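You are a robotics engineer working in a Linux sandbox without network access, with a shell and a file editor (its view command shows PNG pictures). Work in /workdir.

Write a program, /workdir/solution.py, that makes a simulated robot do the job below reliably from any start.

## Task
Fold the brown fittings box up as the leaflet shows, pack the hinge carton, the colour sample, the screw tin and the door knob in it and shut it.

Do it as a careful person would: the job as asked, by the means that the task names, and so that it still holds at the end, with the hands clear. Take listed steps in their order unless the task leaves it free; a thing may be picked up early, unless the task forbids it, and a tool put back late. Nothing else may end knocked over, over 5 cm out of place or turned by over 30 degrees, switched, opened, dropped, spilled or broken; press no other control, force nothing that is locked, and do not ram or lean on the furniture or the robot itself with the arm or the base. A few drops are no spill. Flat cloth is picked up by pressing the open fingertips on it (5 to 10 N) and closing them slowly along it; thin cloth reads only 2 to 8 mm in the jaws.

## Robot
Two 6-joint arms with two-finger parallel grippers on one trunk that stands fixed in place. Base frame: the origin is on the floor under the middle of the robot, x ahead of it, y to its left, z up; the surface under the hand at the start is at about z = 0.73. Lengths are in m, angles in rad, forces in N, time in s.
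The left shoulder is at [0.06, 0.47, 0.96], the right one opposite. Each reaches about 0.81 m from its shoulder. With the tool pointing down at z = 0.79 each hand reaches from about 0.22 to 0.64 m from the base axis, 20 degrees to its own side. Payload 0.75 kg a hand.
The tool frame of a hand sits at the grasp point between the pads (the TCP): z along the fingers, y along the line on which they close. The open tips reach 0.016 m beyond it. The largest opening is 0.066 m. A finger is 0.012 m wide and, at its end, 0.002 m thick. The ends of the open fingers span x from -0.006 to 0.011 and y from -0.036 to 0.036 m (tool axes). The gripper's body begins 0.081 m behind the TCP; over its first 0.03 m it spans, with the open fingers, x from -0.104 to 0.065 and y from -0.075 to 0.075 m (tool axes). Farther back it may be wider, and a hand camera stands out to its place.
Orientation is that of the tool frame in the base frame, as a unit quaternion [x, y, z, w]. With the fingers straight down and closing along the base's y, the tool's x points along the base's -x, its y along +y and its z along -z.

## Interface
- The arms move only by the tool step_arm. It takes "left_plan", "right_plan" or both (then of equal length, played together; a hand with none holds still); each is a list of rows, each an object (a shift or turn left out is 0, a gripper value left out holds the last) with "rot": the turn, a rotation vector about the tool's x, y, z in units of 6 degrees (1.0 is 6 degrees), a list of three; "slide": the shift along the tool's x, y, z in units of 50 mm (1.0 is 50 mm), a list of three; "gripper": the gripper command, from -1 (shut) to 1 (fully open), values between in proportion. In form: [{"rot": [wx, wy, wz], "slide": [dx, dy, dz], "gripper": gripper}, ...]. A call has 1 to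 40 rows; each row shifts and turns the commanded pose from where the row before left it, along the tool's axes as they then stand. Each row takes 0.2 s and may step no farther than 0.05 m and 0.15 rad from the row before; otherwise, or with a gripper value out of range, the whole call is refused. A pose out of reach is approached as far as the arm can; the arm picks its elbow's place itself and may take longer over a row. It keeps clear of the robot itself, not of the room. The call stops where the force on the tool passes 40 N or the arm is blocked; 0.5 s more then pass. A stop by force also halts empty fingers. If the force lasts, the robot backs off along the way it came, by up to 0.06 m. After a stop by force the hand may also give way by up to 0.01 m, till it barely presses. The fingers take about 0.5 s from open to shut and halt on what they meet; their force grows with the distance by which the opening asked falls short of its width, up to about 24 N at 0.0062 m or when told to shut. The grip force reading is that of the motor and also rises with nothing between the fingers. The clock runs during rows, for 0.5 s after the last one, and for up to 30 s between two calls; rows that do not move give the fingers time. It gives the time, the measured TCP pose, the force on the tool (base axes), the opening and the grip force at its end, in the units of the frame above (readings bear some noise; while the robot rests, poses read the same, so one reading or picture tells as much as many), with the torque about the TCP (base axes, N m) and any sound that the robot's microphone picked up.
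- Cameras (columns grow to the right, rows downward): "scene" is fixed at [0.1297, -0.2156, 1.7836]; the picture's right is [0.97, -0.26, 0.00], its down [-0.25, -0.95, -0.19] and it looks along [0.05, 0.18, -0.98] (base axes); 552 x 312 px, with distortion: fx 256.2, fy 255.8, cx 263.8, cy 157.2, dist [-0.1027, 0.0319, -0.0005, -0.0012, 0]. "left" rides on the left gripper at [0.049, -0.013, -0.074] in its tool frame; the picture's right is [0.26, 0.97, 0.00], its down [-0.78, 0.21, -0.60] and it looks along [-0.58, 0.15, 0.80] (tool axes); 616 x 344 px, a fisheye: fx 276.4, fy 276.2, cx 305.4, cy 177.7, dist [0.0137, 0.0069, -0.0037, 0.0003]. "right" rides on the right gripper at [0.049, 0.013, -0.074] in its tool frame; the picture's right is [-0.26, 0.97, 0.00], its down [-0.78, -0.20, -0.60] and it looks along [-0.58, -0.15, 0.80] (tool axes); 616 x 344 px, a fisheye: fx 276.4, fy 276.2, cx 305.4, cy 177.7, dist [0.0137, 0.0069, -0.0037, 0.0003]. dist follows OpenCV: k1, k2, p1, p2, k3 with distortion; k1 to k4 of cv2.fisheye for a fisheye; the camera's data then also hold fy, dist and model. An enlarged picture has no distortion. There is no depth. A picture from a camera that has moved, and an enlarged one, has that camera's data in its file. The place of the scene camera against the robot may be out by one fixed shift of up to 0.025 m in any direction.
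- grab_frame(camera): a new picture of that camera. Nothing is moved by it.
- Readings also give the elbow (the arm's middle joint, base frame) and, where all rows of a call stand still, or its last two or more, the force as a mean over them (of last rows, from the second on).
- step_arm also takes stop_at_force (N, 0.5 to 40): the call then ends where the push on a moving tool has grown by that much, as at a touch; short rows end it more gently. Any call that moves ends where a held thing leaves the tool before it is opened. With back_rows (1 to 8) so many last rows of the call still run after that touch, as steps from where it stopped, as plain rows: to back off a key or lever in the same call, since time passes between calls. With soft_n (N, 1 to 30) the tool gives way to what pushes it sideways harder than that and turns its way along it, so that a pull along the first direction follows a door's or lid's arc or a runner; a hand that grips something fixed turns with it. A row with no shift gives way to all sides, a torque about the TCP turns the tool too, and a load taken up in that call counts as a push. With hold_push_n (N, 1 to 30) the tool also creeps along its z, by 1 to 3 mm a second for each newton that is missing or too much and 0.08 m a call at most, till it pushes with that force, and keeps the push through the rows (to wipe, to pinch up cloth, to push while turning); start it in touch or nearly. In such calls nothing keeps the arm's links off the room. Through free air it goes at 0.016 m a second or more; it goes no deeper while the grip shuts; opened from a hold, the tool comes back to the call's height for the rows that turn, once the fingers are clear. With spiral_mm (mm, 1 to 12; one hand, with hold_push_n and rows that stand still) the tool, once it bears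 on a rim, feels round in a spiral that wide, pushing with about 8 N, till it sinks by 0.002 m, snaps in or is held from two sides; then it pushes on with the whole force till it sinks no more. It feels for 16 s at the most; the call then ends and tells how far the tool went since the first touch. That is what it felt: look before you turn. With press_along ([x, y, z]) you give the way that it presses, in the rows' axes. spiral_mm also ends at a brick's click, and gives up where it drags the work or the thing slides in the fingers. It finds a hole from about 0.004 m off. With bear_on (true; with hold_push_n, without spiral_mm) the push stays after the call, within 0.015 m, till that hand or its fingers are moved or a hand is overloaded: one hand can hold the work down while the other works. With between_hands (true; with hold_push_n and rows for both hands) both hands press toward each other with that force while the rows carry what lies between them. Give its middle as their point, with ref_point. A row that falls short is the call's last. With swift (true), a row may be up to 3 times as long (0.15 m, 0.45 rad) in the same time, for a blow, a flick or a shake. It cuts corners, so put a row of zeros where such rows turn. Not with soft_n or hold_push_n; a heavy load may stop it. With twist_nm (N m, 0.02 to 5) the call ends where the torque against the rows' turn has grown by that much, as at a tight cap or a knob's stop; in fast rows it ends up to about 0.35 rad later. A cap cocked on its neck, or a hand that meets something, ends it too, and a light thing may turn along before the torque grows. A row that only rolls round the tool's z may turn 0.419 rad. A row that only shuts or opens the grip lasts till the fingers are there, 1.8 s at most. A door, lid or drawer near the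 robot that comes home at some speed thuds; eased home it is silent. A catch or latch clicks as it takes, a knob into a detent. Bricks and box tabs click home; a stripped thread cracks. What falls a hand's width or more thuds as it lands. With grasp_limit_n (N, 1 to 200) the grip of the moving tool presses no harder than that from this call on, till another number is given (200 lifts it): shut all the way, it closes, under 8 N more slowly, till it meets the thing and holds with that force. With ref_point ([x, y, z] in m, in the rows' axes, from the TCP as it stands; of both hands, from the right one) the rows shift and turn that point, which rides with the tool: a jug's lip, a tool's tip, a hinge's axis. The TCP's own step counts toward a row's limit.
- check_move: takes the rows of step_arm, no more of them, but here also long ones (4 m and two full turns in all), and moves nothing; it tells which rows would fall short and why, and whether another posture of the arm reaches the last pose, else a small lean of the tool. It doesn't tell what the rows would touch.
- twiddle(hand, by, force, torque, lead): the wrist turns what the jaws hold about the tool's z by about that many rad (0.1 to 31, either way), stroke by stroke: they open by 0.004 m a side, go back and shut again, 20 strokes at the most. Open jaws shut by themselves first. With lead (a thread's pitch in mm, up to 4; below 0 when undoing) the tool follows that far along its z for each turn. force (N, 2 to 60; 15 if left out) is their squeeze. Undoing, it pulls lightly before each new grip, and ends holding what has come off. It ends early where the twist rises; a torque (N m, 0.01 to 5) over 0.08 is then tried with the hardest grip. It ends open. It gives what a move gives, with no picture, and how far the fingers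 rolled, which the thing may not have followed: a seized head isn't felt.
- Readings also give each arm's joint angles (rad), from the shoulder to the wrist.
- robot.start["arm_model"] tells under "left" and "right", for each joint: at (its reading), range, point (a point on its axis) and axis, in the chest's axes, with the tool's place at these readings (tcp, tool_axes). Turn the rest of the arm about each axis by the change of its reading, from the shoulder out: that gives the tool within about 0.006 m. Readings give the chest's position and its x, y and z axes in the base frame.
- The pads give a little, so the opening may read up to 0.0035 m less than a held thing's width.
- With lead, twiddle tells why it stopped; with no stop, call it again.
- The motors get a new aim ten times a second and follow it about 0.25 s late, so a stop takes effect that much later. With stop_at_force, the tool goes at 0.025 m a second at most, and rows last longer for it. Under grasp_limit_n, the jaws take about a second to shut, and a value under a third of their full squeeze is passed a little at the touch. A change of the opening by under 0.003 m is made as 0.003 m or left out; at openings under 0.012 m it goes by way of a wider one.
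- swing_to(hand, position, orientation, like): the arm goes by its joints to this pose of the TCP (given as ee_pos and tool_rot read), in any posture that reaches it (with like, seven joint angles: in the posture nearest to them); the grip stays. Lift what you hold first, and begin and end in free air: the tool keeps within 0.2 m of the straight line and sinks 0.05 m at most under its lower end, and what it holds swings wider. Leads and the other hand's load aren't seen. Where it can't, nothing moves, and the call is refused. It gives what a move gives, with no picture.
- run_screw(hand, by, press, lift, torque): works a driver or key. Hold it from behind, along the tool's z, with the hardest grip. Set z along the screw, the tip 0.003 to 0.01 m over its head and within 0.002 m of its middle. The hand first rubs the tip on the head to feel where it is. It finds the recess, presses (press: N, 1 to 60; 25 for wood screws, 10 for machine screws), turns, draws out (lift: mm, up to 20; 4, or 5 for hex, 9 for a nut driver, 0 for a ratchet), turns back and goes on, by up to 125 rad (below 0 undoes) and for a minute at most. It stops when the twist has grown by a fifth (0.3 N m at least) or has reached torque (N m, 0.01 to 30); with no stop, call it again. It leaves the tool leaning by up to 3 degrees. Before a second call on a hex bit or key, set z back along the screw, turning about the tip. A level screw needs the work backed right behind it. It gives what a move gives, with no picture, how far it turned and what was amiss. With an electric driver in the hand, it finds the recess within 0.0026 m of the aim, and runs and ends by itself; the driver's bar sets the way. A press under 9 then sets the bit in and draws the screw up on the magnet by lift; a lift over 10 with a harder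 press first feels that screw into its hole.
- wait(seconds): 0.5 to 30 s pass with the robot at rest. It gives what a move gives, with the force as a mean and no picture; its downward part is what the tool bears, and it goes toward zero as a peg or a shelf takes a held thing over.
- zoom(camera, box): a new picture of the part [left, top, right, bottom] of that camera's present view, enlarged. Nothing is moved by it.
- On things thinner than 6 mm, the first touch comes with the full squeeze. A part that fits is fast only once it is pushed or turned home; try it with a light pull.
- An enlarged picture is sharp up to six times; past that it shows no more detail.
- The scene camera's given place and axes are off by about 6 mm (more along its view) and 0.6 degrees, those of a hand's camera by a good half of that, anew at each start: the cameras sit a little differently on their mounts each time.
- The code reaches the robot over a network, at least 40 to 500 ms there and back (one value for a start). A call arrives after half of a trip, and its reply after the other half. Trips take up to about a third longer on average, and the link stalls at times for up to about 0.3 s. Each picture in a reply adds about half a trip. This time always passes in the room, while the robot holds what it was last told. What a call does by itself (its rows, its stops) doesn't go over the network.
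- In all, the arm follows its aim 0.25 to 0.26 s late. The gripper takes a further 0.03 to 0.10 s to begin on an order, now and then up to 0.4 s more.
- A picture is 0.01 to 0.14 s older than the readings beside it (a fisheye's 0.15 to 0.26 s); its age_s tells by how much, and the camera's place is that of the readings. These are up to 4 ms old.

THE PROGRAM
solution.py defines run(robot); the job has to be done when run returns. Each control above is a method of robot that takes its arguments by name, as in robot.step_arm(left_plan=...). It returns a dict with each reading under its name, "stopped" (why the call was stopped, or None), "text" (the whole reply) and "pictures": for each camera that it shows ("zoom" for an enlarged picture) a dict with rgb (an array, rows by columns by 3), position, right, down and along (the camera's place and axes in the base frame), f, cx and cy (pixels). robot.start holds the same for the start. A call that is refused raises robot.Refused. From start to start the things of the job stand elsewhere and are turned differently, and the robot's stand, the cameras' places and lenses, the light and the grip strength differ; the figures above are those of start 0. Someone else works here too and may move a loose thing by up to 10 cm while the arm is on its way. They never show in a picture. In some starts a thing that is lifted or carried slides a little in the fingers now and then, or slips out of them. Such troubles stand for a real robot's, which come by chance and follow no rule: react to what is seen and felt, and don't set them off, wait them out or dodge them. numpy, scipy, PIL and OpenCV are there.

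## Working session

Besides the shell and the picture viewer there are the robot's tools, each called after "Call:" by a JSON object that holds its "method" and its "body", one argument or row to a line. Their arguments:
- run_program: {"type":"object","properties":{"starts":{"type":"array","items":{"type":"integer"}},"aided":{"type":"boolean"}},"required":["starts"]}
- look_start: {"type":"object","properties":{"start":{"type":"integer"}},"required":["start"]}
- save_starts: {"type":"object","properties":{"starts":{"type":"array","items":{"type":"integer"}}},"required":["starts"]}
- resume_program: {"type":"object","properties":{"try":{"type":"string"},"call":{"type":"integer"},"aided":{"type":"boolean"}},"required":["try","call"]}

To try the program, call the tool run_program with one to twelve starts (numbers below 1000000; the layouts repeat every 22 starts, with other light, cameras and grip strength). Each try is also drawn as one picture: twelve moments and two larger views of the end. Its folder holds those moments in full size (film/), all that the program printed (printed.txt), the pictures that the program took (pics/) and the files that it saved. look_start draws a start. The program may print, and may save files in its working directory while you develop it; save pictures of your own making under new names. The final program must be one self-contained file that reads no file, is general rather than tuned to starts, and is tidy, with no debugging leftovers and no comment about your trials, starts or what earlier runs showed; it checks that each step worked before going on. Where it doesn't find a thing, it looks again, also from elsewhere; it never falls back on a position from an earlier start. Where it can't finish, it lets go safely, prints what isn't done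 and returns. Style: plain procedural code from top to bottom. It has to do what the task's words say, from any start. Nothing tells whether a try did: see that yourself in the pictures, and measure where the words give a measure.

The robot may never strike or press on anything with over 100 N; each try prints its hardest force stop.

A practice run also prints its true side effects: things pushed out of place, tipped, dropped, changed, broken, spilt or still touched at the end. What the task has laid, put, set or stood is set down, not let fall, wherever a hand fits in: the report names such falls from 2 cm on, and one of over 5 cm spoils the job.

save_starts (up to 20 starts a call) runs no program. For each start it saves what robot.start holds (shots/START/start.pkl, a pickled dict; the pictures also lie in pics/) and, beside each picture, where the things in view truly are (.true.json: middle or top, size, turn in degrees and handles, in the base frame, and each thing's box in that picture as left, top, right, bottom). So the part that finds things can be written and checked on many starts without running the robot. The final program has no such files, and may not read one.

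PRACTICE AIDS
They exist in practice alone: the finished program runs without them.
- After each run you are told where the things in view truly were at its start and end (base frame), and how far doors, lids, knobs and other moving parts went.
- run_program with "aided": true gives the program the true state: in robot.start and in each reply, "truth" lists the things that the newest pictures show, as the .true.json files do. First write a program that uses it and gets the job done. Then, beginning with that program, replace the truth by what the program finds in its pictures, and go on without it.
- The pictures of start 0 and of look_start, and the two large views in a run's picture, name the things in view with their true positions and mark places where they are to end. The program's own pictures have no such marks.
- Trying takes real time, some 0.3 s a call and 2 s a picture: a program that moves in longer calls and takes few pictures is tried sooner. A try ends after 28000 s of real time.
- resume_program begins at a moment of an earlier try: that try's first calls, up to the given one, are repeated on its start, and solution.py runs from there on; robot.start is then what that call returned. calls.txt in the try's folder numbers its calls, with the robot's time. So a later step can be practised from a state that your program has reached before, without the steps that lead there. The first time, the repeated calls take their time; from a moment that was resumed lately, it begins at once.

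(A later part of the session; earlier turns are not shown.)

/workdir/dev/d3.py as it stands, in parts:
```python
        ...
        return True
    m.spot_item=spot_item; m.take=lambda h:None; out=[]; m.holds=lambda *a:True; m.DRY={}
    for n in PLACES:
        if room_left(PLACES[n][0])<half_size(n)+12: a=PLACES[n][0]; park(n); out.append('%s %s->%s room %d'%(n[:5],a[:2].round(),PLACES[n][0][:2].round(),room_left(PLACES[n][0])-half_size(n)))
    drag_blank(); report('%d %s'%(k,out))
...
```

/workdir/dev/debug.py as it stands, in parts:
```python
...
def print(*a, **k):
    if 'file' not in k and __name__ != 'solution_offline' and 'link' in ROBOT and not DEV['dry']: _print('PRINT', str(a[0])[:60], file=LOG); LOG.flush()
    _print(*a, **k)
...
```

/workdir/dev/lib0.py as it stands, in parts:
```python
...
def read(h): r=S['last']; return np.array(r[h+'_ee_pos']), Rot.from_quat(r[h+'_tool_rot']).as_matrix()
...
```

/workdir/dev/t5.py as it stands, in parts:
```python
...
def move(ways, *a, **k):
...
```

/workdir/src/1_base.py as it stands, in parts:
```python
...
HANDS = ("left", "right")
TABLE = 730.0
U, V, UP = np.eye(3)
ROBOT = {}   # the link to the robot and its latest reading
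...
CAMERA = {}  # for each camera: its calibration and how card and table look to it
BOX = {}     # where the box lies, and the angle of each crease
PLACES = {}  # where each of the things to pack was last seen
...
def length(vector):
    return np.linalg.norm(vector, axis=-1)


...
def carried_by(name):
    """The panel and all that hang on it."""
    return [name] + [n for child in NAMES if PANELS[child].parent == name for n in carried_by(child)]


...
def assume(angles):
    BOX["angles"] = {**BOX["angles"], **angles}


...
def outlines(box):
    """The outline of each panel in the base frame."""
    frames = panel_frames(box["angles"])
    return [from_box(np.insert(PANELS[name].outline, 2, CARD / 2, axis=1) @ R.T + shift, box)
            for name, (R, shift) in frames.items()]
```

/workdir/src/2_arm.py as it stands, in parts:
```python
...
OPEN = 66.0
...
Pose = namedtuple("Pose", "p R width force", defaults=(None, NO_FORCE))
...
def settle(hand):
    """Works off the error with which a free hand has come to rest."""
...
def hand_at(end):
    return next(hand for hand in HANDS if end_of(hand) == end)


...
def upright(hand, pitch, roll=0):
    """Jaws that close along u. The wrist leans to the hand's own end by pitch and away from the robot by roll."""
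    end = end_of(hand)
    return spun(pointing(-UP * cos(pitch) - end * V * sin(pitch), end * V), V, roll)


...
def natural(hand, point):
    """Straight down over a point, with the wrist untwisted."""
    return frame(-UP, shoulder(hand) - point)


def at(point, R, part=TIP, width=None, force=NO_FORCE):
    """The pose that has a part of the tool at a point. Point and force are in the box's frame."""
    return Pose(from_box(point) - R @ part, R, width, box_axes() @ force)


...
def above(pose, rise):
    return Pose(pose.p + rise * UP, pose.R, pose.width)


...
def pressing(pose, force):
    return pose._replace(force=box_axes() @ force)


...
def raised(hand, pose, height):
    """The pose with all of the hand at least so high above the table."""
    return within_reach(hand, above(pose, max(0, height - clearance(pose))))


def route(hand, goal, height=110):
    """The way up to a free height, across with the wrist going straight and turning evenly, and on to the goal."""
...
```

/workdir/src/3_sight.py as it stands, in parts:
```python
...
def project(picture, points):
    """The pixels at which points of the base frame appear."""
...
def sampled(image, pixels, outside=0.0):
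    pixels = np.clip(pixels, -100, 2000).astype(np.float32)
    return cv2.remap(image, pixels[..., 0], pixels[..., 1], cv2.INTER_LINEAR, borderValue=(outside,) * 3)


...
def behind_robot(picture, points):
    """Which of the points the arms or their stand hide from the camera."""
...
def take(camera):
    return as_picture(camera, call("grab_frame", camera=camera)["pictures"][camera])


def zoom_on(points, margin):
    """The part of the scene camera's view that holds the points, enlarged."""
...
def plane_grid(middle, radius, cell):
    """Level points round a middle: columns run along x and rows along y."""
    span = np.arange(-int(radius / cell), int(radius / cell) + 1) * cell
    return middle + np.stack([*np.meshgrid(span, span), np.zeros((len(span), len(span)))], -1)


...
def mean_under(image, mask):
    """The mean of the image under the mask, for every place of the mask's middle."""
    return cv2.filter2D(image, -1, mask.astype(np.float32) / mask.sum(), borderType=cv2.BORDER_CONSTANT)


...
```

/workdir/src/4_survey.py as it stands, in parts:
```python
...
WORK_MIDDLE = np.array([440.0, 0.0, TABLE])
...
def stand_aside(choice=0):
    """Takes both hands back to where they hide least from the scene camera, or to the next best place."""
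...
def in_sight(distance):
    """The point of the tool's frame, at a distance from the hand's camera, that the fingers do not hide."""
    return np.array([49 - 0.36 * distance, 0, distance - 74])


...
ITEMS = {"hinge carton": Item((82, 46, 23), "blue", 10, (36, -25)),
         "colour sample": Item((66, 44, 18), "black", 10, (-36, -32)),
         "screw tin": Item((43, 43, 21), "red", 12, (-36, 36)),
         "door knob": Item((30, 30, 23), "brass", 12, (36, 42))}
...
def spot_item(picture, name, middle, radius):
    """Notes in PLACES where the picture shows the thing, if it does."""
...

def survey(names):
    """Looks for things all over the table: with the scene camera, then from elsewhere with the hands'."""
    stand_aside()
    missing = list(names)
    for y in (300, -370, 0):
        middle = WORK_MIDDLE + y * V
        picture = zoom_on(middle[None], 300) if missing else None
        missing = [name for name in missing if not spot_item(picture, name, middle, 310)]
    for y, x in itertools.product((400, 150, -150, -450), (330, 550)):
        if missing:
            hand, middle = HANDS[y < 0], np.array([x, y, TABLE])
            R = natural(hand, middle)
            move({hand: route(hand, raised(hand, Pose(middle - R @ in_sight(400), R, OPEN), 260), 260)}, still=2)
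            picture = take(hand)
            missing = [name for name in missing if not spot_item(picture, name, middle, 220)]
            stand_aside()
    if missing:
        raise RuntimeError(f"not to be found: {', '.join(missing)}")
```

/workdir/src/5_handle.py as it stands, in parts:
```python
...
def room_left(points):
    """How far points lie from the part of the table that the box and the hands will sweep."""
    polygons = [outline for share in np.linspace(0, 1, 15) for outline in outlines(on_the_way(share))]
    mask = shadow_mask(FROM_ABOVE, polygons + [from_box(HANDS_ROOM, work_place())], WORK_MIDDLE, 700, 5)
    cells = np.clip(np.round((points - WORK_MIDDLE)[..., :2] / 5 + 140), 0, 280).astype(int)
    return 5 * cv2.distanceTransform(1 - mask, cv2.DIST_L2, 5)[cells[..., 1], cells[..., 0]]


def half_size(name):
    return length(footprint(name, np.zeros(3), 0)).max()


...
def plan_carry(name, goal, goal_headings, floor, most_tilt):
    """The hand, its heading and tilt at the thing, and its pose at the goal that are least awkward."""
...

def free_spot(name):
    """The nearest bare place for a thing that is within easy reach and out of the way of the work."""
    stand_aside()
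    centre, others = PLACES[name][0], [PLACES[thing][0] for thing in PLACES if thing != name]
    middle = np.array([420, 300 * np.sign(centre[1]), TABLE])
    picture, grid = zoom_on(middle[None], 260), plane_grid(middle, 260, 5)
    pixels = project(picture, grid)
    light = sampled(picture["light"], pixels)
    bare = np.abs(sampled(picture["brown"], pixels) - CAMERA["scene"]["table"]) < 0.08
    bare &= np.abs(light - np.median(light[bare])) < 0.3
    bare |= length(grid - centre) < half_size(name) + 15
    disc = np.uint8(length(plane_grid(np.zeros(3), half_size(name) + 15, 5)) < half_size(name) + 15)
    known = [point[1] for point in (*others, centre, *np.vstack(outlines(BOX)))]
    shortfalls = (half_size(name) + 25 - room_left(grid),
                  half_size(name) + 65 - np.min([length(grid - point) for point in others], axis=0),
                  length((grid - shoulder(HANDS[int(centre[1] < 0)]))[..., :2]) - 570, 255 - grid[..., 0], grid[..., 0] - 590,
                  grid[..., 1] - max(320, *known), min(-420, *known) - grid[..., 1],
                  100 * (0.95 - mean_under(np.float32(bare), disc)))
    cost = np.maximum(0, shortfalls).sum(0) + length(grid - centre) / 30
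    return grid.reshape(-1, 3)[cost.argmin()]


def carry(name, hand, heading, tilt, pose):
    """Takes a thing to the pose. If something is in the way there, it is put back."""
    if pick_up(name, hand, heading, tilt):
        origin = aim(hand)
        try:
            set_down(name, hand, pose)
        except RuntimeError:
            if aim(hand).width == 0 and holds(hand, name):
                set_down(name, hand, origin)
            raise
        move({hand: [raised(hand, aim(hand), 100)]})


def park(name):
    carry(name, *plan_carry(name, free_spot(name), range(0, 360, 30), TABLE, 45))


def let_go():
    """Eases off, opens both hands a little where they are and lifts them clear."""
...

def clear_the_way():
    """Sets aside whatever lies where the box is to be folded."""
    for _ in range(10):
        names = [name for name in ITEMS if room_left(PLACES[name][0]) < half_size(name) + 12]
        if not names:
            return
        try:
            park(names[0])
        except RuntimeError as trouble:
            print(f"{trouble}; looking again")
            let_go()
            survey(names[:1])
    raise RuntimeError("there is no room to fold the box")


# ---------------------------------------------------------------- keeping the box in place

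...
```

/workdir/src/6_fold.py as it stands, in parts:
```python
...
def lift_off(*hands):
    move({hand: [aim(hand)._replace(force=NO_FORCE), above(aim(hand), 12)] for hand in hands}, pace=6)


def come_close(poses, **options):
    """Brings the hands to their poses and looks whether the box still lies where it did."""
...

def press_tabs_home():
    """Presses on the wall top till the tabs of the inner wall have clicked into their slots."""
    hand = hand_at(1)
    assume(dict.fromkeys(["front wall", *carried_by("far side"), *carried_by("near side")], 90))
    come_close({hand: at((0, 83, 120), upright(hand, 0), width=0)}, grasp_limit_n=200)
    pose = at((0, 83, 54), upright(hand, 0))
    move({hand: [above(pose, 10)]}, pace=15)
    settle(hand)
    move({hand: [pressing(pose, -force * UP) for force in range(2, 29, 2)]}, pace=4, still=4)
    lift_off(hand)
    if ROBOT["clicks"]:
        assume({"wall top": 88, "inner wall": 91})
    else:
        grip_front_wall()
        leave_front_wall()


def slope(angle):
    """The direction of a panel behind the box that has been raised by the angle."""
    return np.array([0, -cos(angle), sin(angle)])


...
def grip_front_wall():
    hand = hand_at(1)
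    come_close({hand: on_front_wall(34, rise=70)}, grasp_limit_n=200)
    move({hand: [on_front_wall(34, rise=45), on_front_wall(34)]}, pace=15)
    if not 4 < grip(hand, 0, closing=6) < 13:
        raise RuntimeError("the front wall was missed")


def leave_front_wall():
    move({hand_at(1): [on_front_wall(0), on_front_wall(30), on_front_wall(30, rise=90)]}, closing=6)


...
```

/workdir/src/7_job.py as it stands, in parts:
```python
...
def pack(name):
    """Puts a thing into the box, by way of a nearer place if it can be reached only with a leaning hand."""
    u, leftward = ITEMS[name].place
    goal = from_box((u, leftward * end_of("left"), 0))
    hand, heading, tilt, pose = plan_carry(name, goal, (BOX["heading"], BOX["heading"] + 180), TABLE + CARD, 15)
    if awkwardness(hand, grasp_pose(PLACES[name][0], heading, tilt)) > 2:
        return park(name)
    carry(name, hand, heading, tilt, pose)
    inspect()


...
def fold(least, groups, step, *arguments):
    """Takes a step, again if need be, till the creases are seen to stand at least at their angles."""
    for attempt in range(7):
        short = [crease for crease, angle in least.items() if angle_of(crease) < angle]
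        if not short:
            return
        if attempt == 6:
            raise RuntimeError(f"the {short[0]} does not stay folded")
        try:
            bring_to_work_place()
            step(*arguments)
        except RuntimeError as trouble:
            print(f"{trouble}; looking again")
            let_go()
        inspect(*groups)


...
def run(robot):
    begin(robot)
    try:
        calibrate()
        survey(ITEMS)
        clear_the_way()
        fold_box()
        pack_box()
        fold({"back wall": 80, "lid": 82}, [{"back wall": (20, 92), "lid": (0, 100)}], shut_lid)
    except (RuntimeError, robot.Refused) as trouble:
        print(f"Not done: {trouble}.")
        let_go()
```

View /workdir/view/a.png

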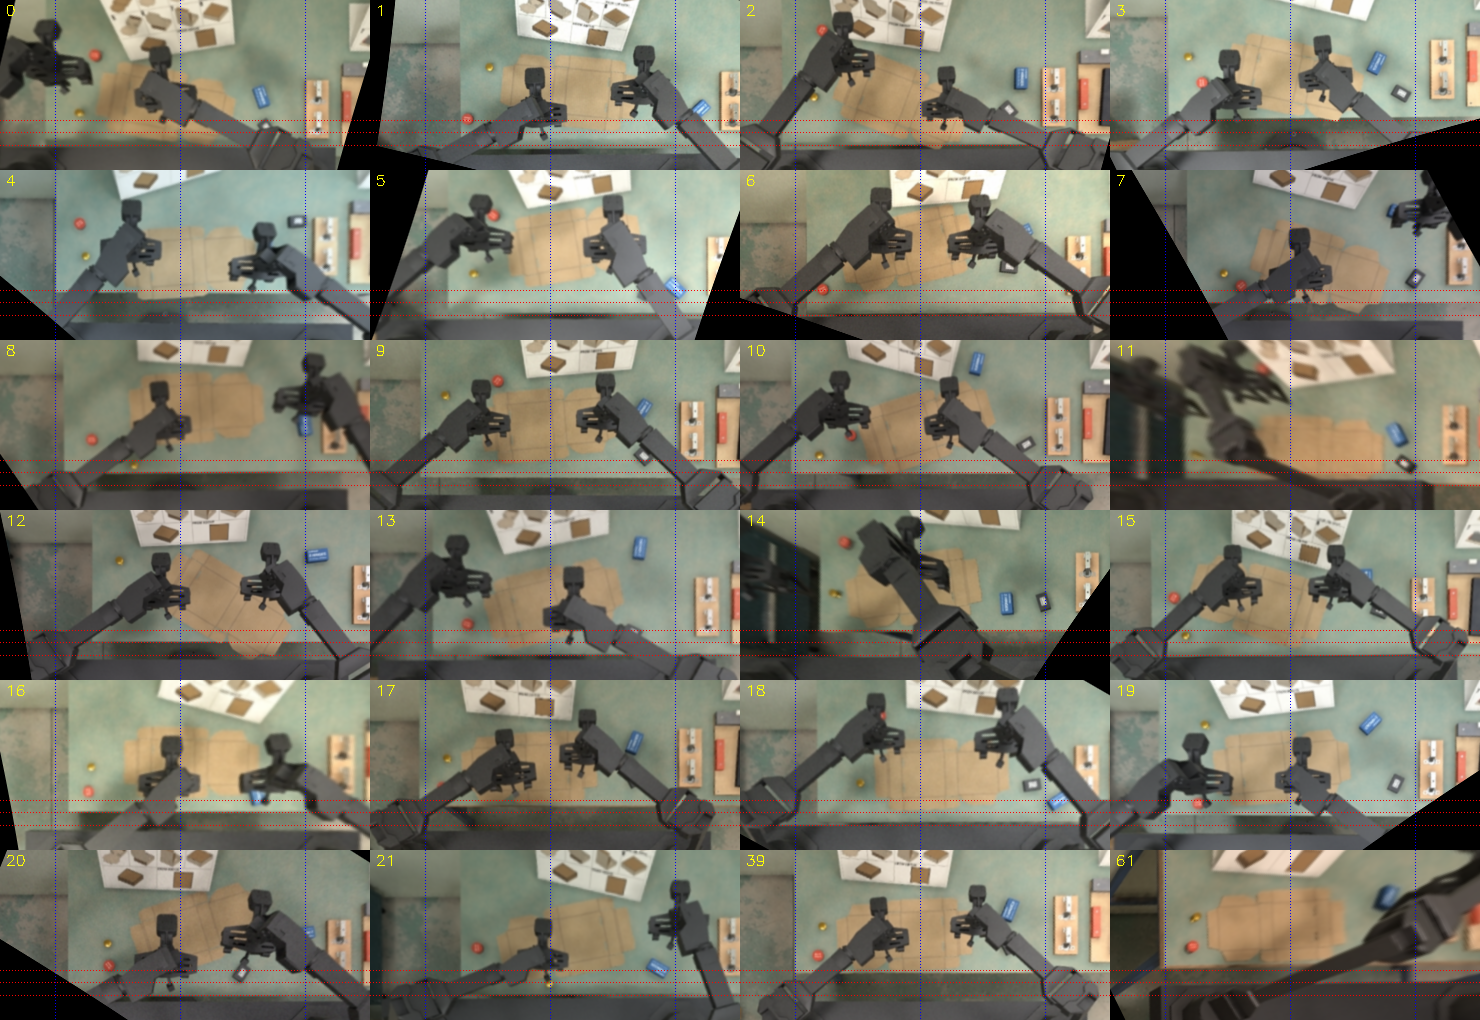

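```bash
cd /workdir && python3 - <<'E'
s=open('src/4_survey.py').read()
a=s.index('def survey(')
s=s[:a]+'''def view_from_above(middle):
    """A picture from the nearer hand, held high over a place on the table."""
    hand = HANDS[int(middle[1] < 0)]
    R = natural(hand, middle)
    move({hand: route(hand, raised(hand, Pose(middle - R @ in_sight(400), R, OPEN), 260), 260)}, still=2)
    return take(hand)


def survey(names):
    """Looks for things all over the table: with the scene camera, then from elsewhere with the hands'."""
    stand_aside()
    missing = list(names)
    for y in (300, -370, 0):
        middle = WORK_MIDDLE + y * V
        picture = zoom_on(middle[None], 300) if missing else None
        missing = [name for name in missing if not spot_item(picture, name, middle, 310)]
    for y, x in itertools.product((400, 150, -150, -450), (330, 550)):
        if missing:
            middle = np.array([x, y, TABLE])
            picture = view_from_above(middle)
            missing = [name for name in missing if not spot_item(picture, name, middle, 220)]
            stand_aside()
    if missing:
        raise RuntimeError(f"not to be found: {', '.join(missing)}")


'''
open('src/4_survey.py','w').write(s)
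s=open('src/5_handle.py').read()
a=s.index('def free_spot('); b=s.index('def carry(')
s=s[:a]+'''def bare_table(picture, grid):
    """Where in the grid the picture shows nothing but the table."""
    pixels = project(picture, grid)
    light, brown = sampled(picture["light"], pixels), sampled(picture["brown"], pixels)
    bare = (np.abs(brown - CAMERA[picture["camera"]]["table"]) < 0.08) & (light > 0) & ~behind_robot(picture, grid)
    return bare & (np.abs(light - np.median(light[bare] if bare.any() else 0)) < 0.3)


def free_spot(name):
    """The nearest bare place for a thing that is within easy reach and out of the way of the work."""
    centre, size = PLACES[name][0], half_size(name)
    others = [PLACES[thing][0] for thing in PLACES if thing != name]
    middle = np.array([450, 330 * np.sign(centre[1]), TABLE])
    grid = plane_grid(middle, 260, 5)
    stand_aside()
    bare = bare_table(zoom_on(middle[None], 260), grid) | bare_table(view_from_above(middle), grid)
    bare |= length(grid - centre) < size + 15
    disc = np.uint8(length(plane_grid(np.zeros(3), size + 15, 5)) < size + 15)
    known = [point[1] for point in (*others, centre, *np.vstack(outlines(BOX)))]
    x, y = grid[..., 0], grid[..., 1]
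    shortfalls = (size + 25 - room_left(grid), size + 65 - np.min([length(grid - p) for p in others], axis=0),
                  np.hypot(x - 60, np.abs(y) - 470) - 570, 3 * (min(345, centre[0]) - x), x - 590,
                  y - max(320, *known), min(-420, *known) - y, 100 * (0.95 - mean_under(np.float32(bare), disc)))
    cost = np.maximum(0, shortfalls).sum(0) + length(grid - centre) / 30
    return grid.reshape(-1, 3)[cost.argmin()]


'''+s[b:]
s=s.replace('''def park(name):
    carry(name, *plan_carry(name, free_spot(name), range(0, 360, 30), TABLE, 45))
''','''def park(name, goal):
    carry(name, *plan_carry(name, goal, range(0, 360, 30), TABLE, 45))
''')
a=s.index('def clear_the_way('); b=s.index('# ---------------------------------------------------------------- keeping')
s=s[:a]+'''def clear_the_way():
    """Sets aside whatever lies where the box is to be folded, as far as there is a better place for it."""
    for name in list(ITEMS) * 4:
        room = room_left(PLACES[name][0])
        if room < half_size(name) + 12 and room_left(goal := free_spot(name)) > room + 8:
            try:
                park(name, goal)
            except RuntimeError as trouble:
                recover(trouble)
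                survey([name])


'''+s[b:]
s=s.replace('''def clear_the_way():''','''def recover(trouble):
    print(f"{trouble}; looking again")
    let_go()


def clear_the_way():''')
open('src/5_handle.py','w').write(s)
s=open('src/6_fold.py').read()+open('src/7_job.py').read()
s=open('src/7_job.py').read()
s=s.replace('return park(name)','return park(name, free_spot(name))')
s=s.replace('''            print(f"{trouble}; looking again")
            let_go()
        inspect''','''            recover(trouble)
        inspect''').replace('''                    print(f"{trouble}; looking again")
                    let_go()
''','''                    recover(trouble)
''')
open('src/7_job.py','w').write(s)
E
python3 --version; ./mk.sh dev/t3.py; sed -i "s/a=PLACES\[n\]\[0\]; park(n);/a=PLACES[n][0]; park(n,free_spot(n));/; s/m.take=lambda h:None;/m.take=lambda h:None; m.bare_table=lambda p,g: np.ones(g.shape[:2],bool);/" /tmp/d3.py; cp /tmp/d3.py dev/; python3 /tmp/d3.py | cut -c1-260
```

```text
Python 3.13.15
== 0 ['hinge [ 381. -343.]->[ 380. -385.] room 27', 'screw [542. 311.]->[555. 315.] room 25', 'door  [316. 372.]->[565. 235.] room 25'] {} rows 493
==    pack 4 {'rlim1': 12} rows 558
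== 1 ['colou [ 445. -437.]->[ 445. -455.] room 25', 'screw [317. 332.]->[515. 330.] room 25', 'door  [521. 244.]->[565. 255.] room 24'] {} rows 497
==    pack 4 {} rows 633
== 2 ['colou [ 334. -338.]->[ 335. -375.] room 25'] {} rows 215
==    pack 4 {'rlim1': 12} rows 577
== 3 ['hinge [ 510. -357.]->[ 520. -370.] room 27', 'screw [437. 325.]->[560. 295.] room 26'] {'llim1': 16} rows 351
==    pack 4 {'rlim1': 12} rows 557
== 4 ['hinge [ 487. -324.]->[ 490. -375.] room 25', 'door  [439. 391.]->[545. 340.] room 27'] {} rows 340
==    pack 4 {'rlim1': 12} rows 607
== 5 ['door  [354. 304.]->[550. 305.] room 25'] {'llim1': 12} rows 222
==    pack 4 {'rlim1': 12} rows 574
== 6 ['hinge [ 512. -386.]->[ 565. -390.] room 25', 'colou [ 380. -342.]->[ 580. -285.] room 26'] {'rlim1': 12} rows 381
==    pack 4 {'llim1': 12} rows 575
== 7 ['screw [315. 197.]->[570. 240.] room 25', 'door  [364. 266.]->[550. 320.] room 27'] {'llim1': 12} rows 368
==    pack 4 {'rlim1': 12} rows 576
== 8 ['screw [381. 349.]->[550. 345.] room 27', 'door  [278. 182.]->[560. 255.] room 25'] {'llim1': 11} rows 380
==    pack 4 {'rlim1': 12} rows 596
== 9 [] {} rows 95
==    pack 4 {'llim1': 12, 'rlim1': 12} rows 618
== 10 ['screw [398. 269.]->[560. 290.] room 25', 'door  [318. 394.]->[535. 390.] room 27'] {} rows 370
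==    pack 4 {'rlim1': 9} rows 745
== 11 ['door  [301. 352.]->[540. 350.] room 25'] {} rows 224
==    pack 4 {'llim1': 8, 'rlim1': 12} rows 735
== 12 ['screw [410. 239.]->[590. 320.] room 61'] {'llim1': 9} rows 237
==    pack 4 {'rlim1': 12} rows 593
== 13 ['colou [ 284. -324.]->[ 285. -355.] room 27', 'screw [318. 322.]->[560. 290.] room 25'] {} rows 350
==    pack 4 {'llim1': 12} rows 624
== 14 ['hinge [ 400. -347.]->[ 520. -460.] room 28'] {'rlim1': 16} rows 217
==    pack 4 {'llim1': 12} rows 620
== 15 ['hinge [ 493. -290.]->[ 580. -315.] room 24', 'colou [ 373. -345.]->[ 550. -415.] room 25'] {'rlim1': 12} rows 378
==    pack 4 {} rows 644
== 16 ['hinge [ 316. -281.]->[ 475. -380.] room 27', 'screw [326. 383.]->[545. 380.] room 29', 'door  [423. 372.]->[550. 300.] room 24'] {} rows 502
==    pack 4 {'rlim1': 12} rows 571
== 17 ['hinge [ 543. -343.]->[ 575. -345.] room 26', 'colou [ 399. -352.]->[ 585. -240.] room 22'] {'rlim1': 12} rows 405
==    pack 4 {'llim1': 12, 'rlim1': 15} rows 593
== 18 ['door  [352. 238.]->[555. 280.] room 25'] {} rows 212
==    pack 4 {'llim1': 18, 'rlim1': 12} rows 777
== 19 ['screw [292. 348.]->[535. 270.] room -1'] {} rows 224
==    pack 4 {'llim1': 12, 'rlim1': 12} rows 594
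== 20 ['colou [ 290. -229.]->[ 290. -360.] room 27', 'screw [319. 297.]->[555. 315.] room 25', 'door  [407. 303.]->[565. 235.] room 25'] {'llim1': 18} rows 514
==    pack 4 {'rlim1': 12} rows 585
== 21 ['hinge [ 299. -424.]->[ 300. -460.] room 28', 'screw [382. 292.]->[520. 315.] room 25', 'door  [240.   9.]->[240. 275.] room 27'] {} rows 518
==    pack 4 {'rlim1': 13} rows 586
```

```bash
cd /workdir && python3 - <<'E'
s=open('src/6_fold.py').read()
a=s.index('def press_tabs_home'); b=s.index('def slope(')
s=s[:a]+'''def press_tabs_home():
    """Presses on the wall top till the tabs of the inner wall have clicked into their slots."""
    hand = hand_at(1)
    assume(dict.fromkeys(["front wall", *carried_by("far side"), *carried_by("near side")], 90))
    for _ in range(3):
        come_close({hand: at((0, 83, 120), upright(hand, 0), width=0)}, grasp_limit_n=200)
        pose = at((0, 83, 54), upright(hand, 0))
        move({hand: [above(pose, 10)]}, pace=15)
        settle(hand)
        move({hand: [pressing(pose, -force * UP) for force in range(2, 29, 2)]}, pace=4, still=4)
        lift_off(hand)
        if ROBOT["clicks"]:
            break
        grip_front_wall()
        leave_front_wall()
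    else:
        print("the tabs were not heard to click")
    assume({"wall top": 88, "inner wall": 91})


'''+s[b:]
open('src/6_fold.py','w').write(s)
s=open('src/7_job.py').read()
s=s.replace('{"back wall": (20, 92), "lid": (0, 100)}','{"back wall": (12, 92), "lid": (0, 100)}')
open('src/7_job.py','w').write(s)
E
./mk.sh dev/t3.py; python3 /tmp/dry.py '[(0,0,0,0)]' | tail -4; grep -n "traced" dev/debug.py | tail -1 | cut -c1-100
```

```text
== fold_side(-1,) {'hands': 16, 'rlim1': 9} rows 240
== fold_ear(1, -1) {'rlim1': 17} rows 123
== fold_wing(1,) {'rlim5': 13} rows 279

149:for _n in ('park', 'drag_blank', 'fold_side', 'fold_ear', 'bend_wall_top', 'raise_front', 'roll_
```

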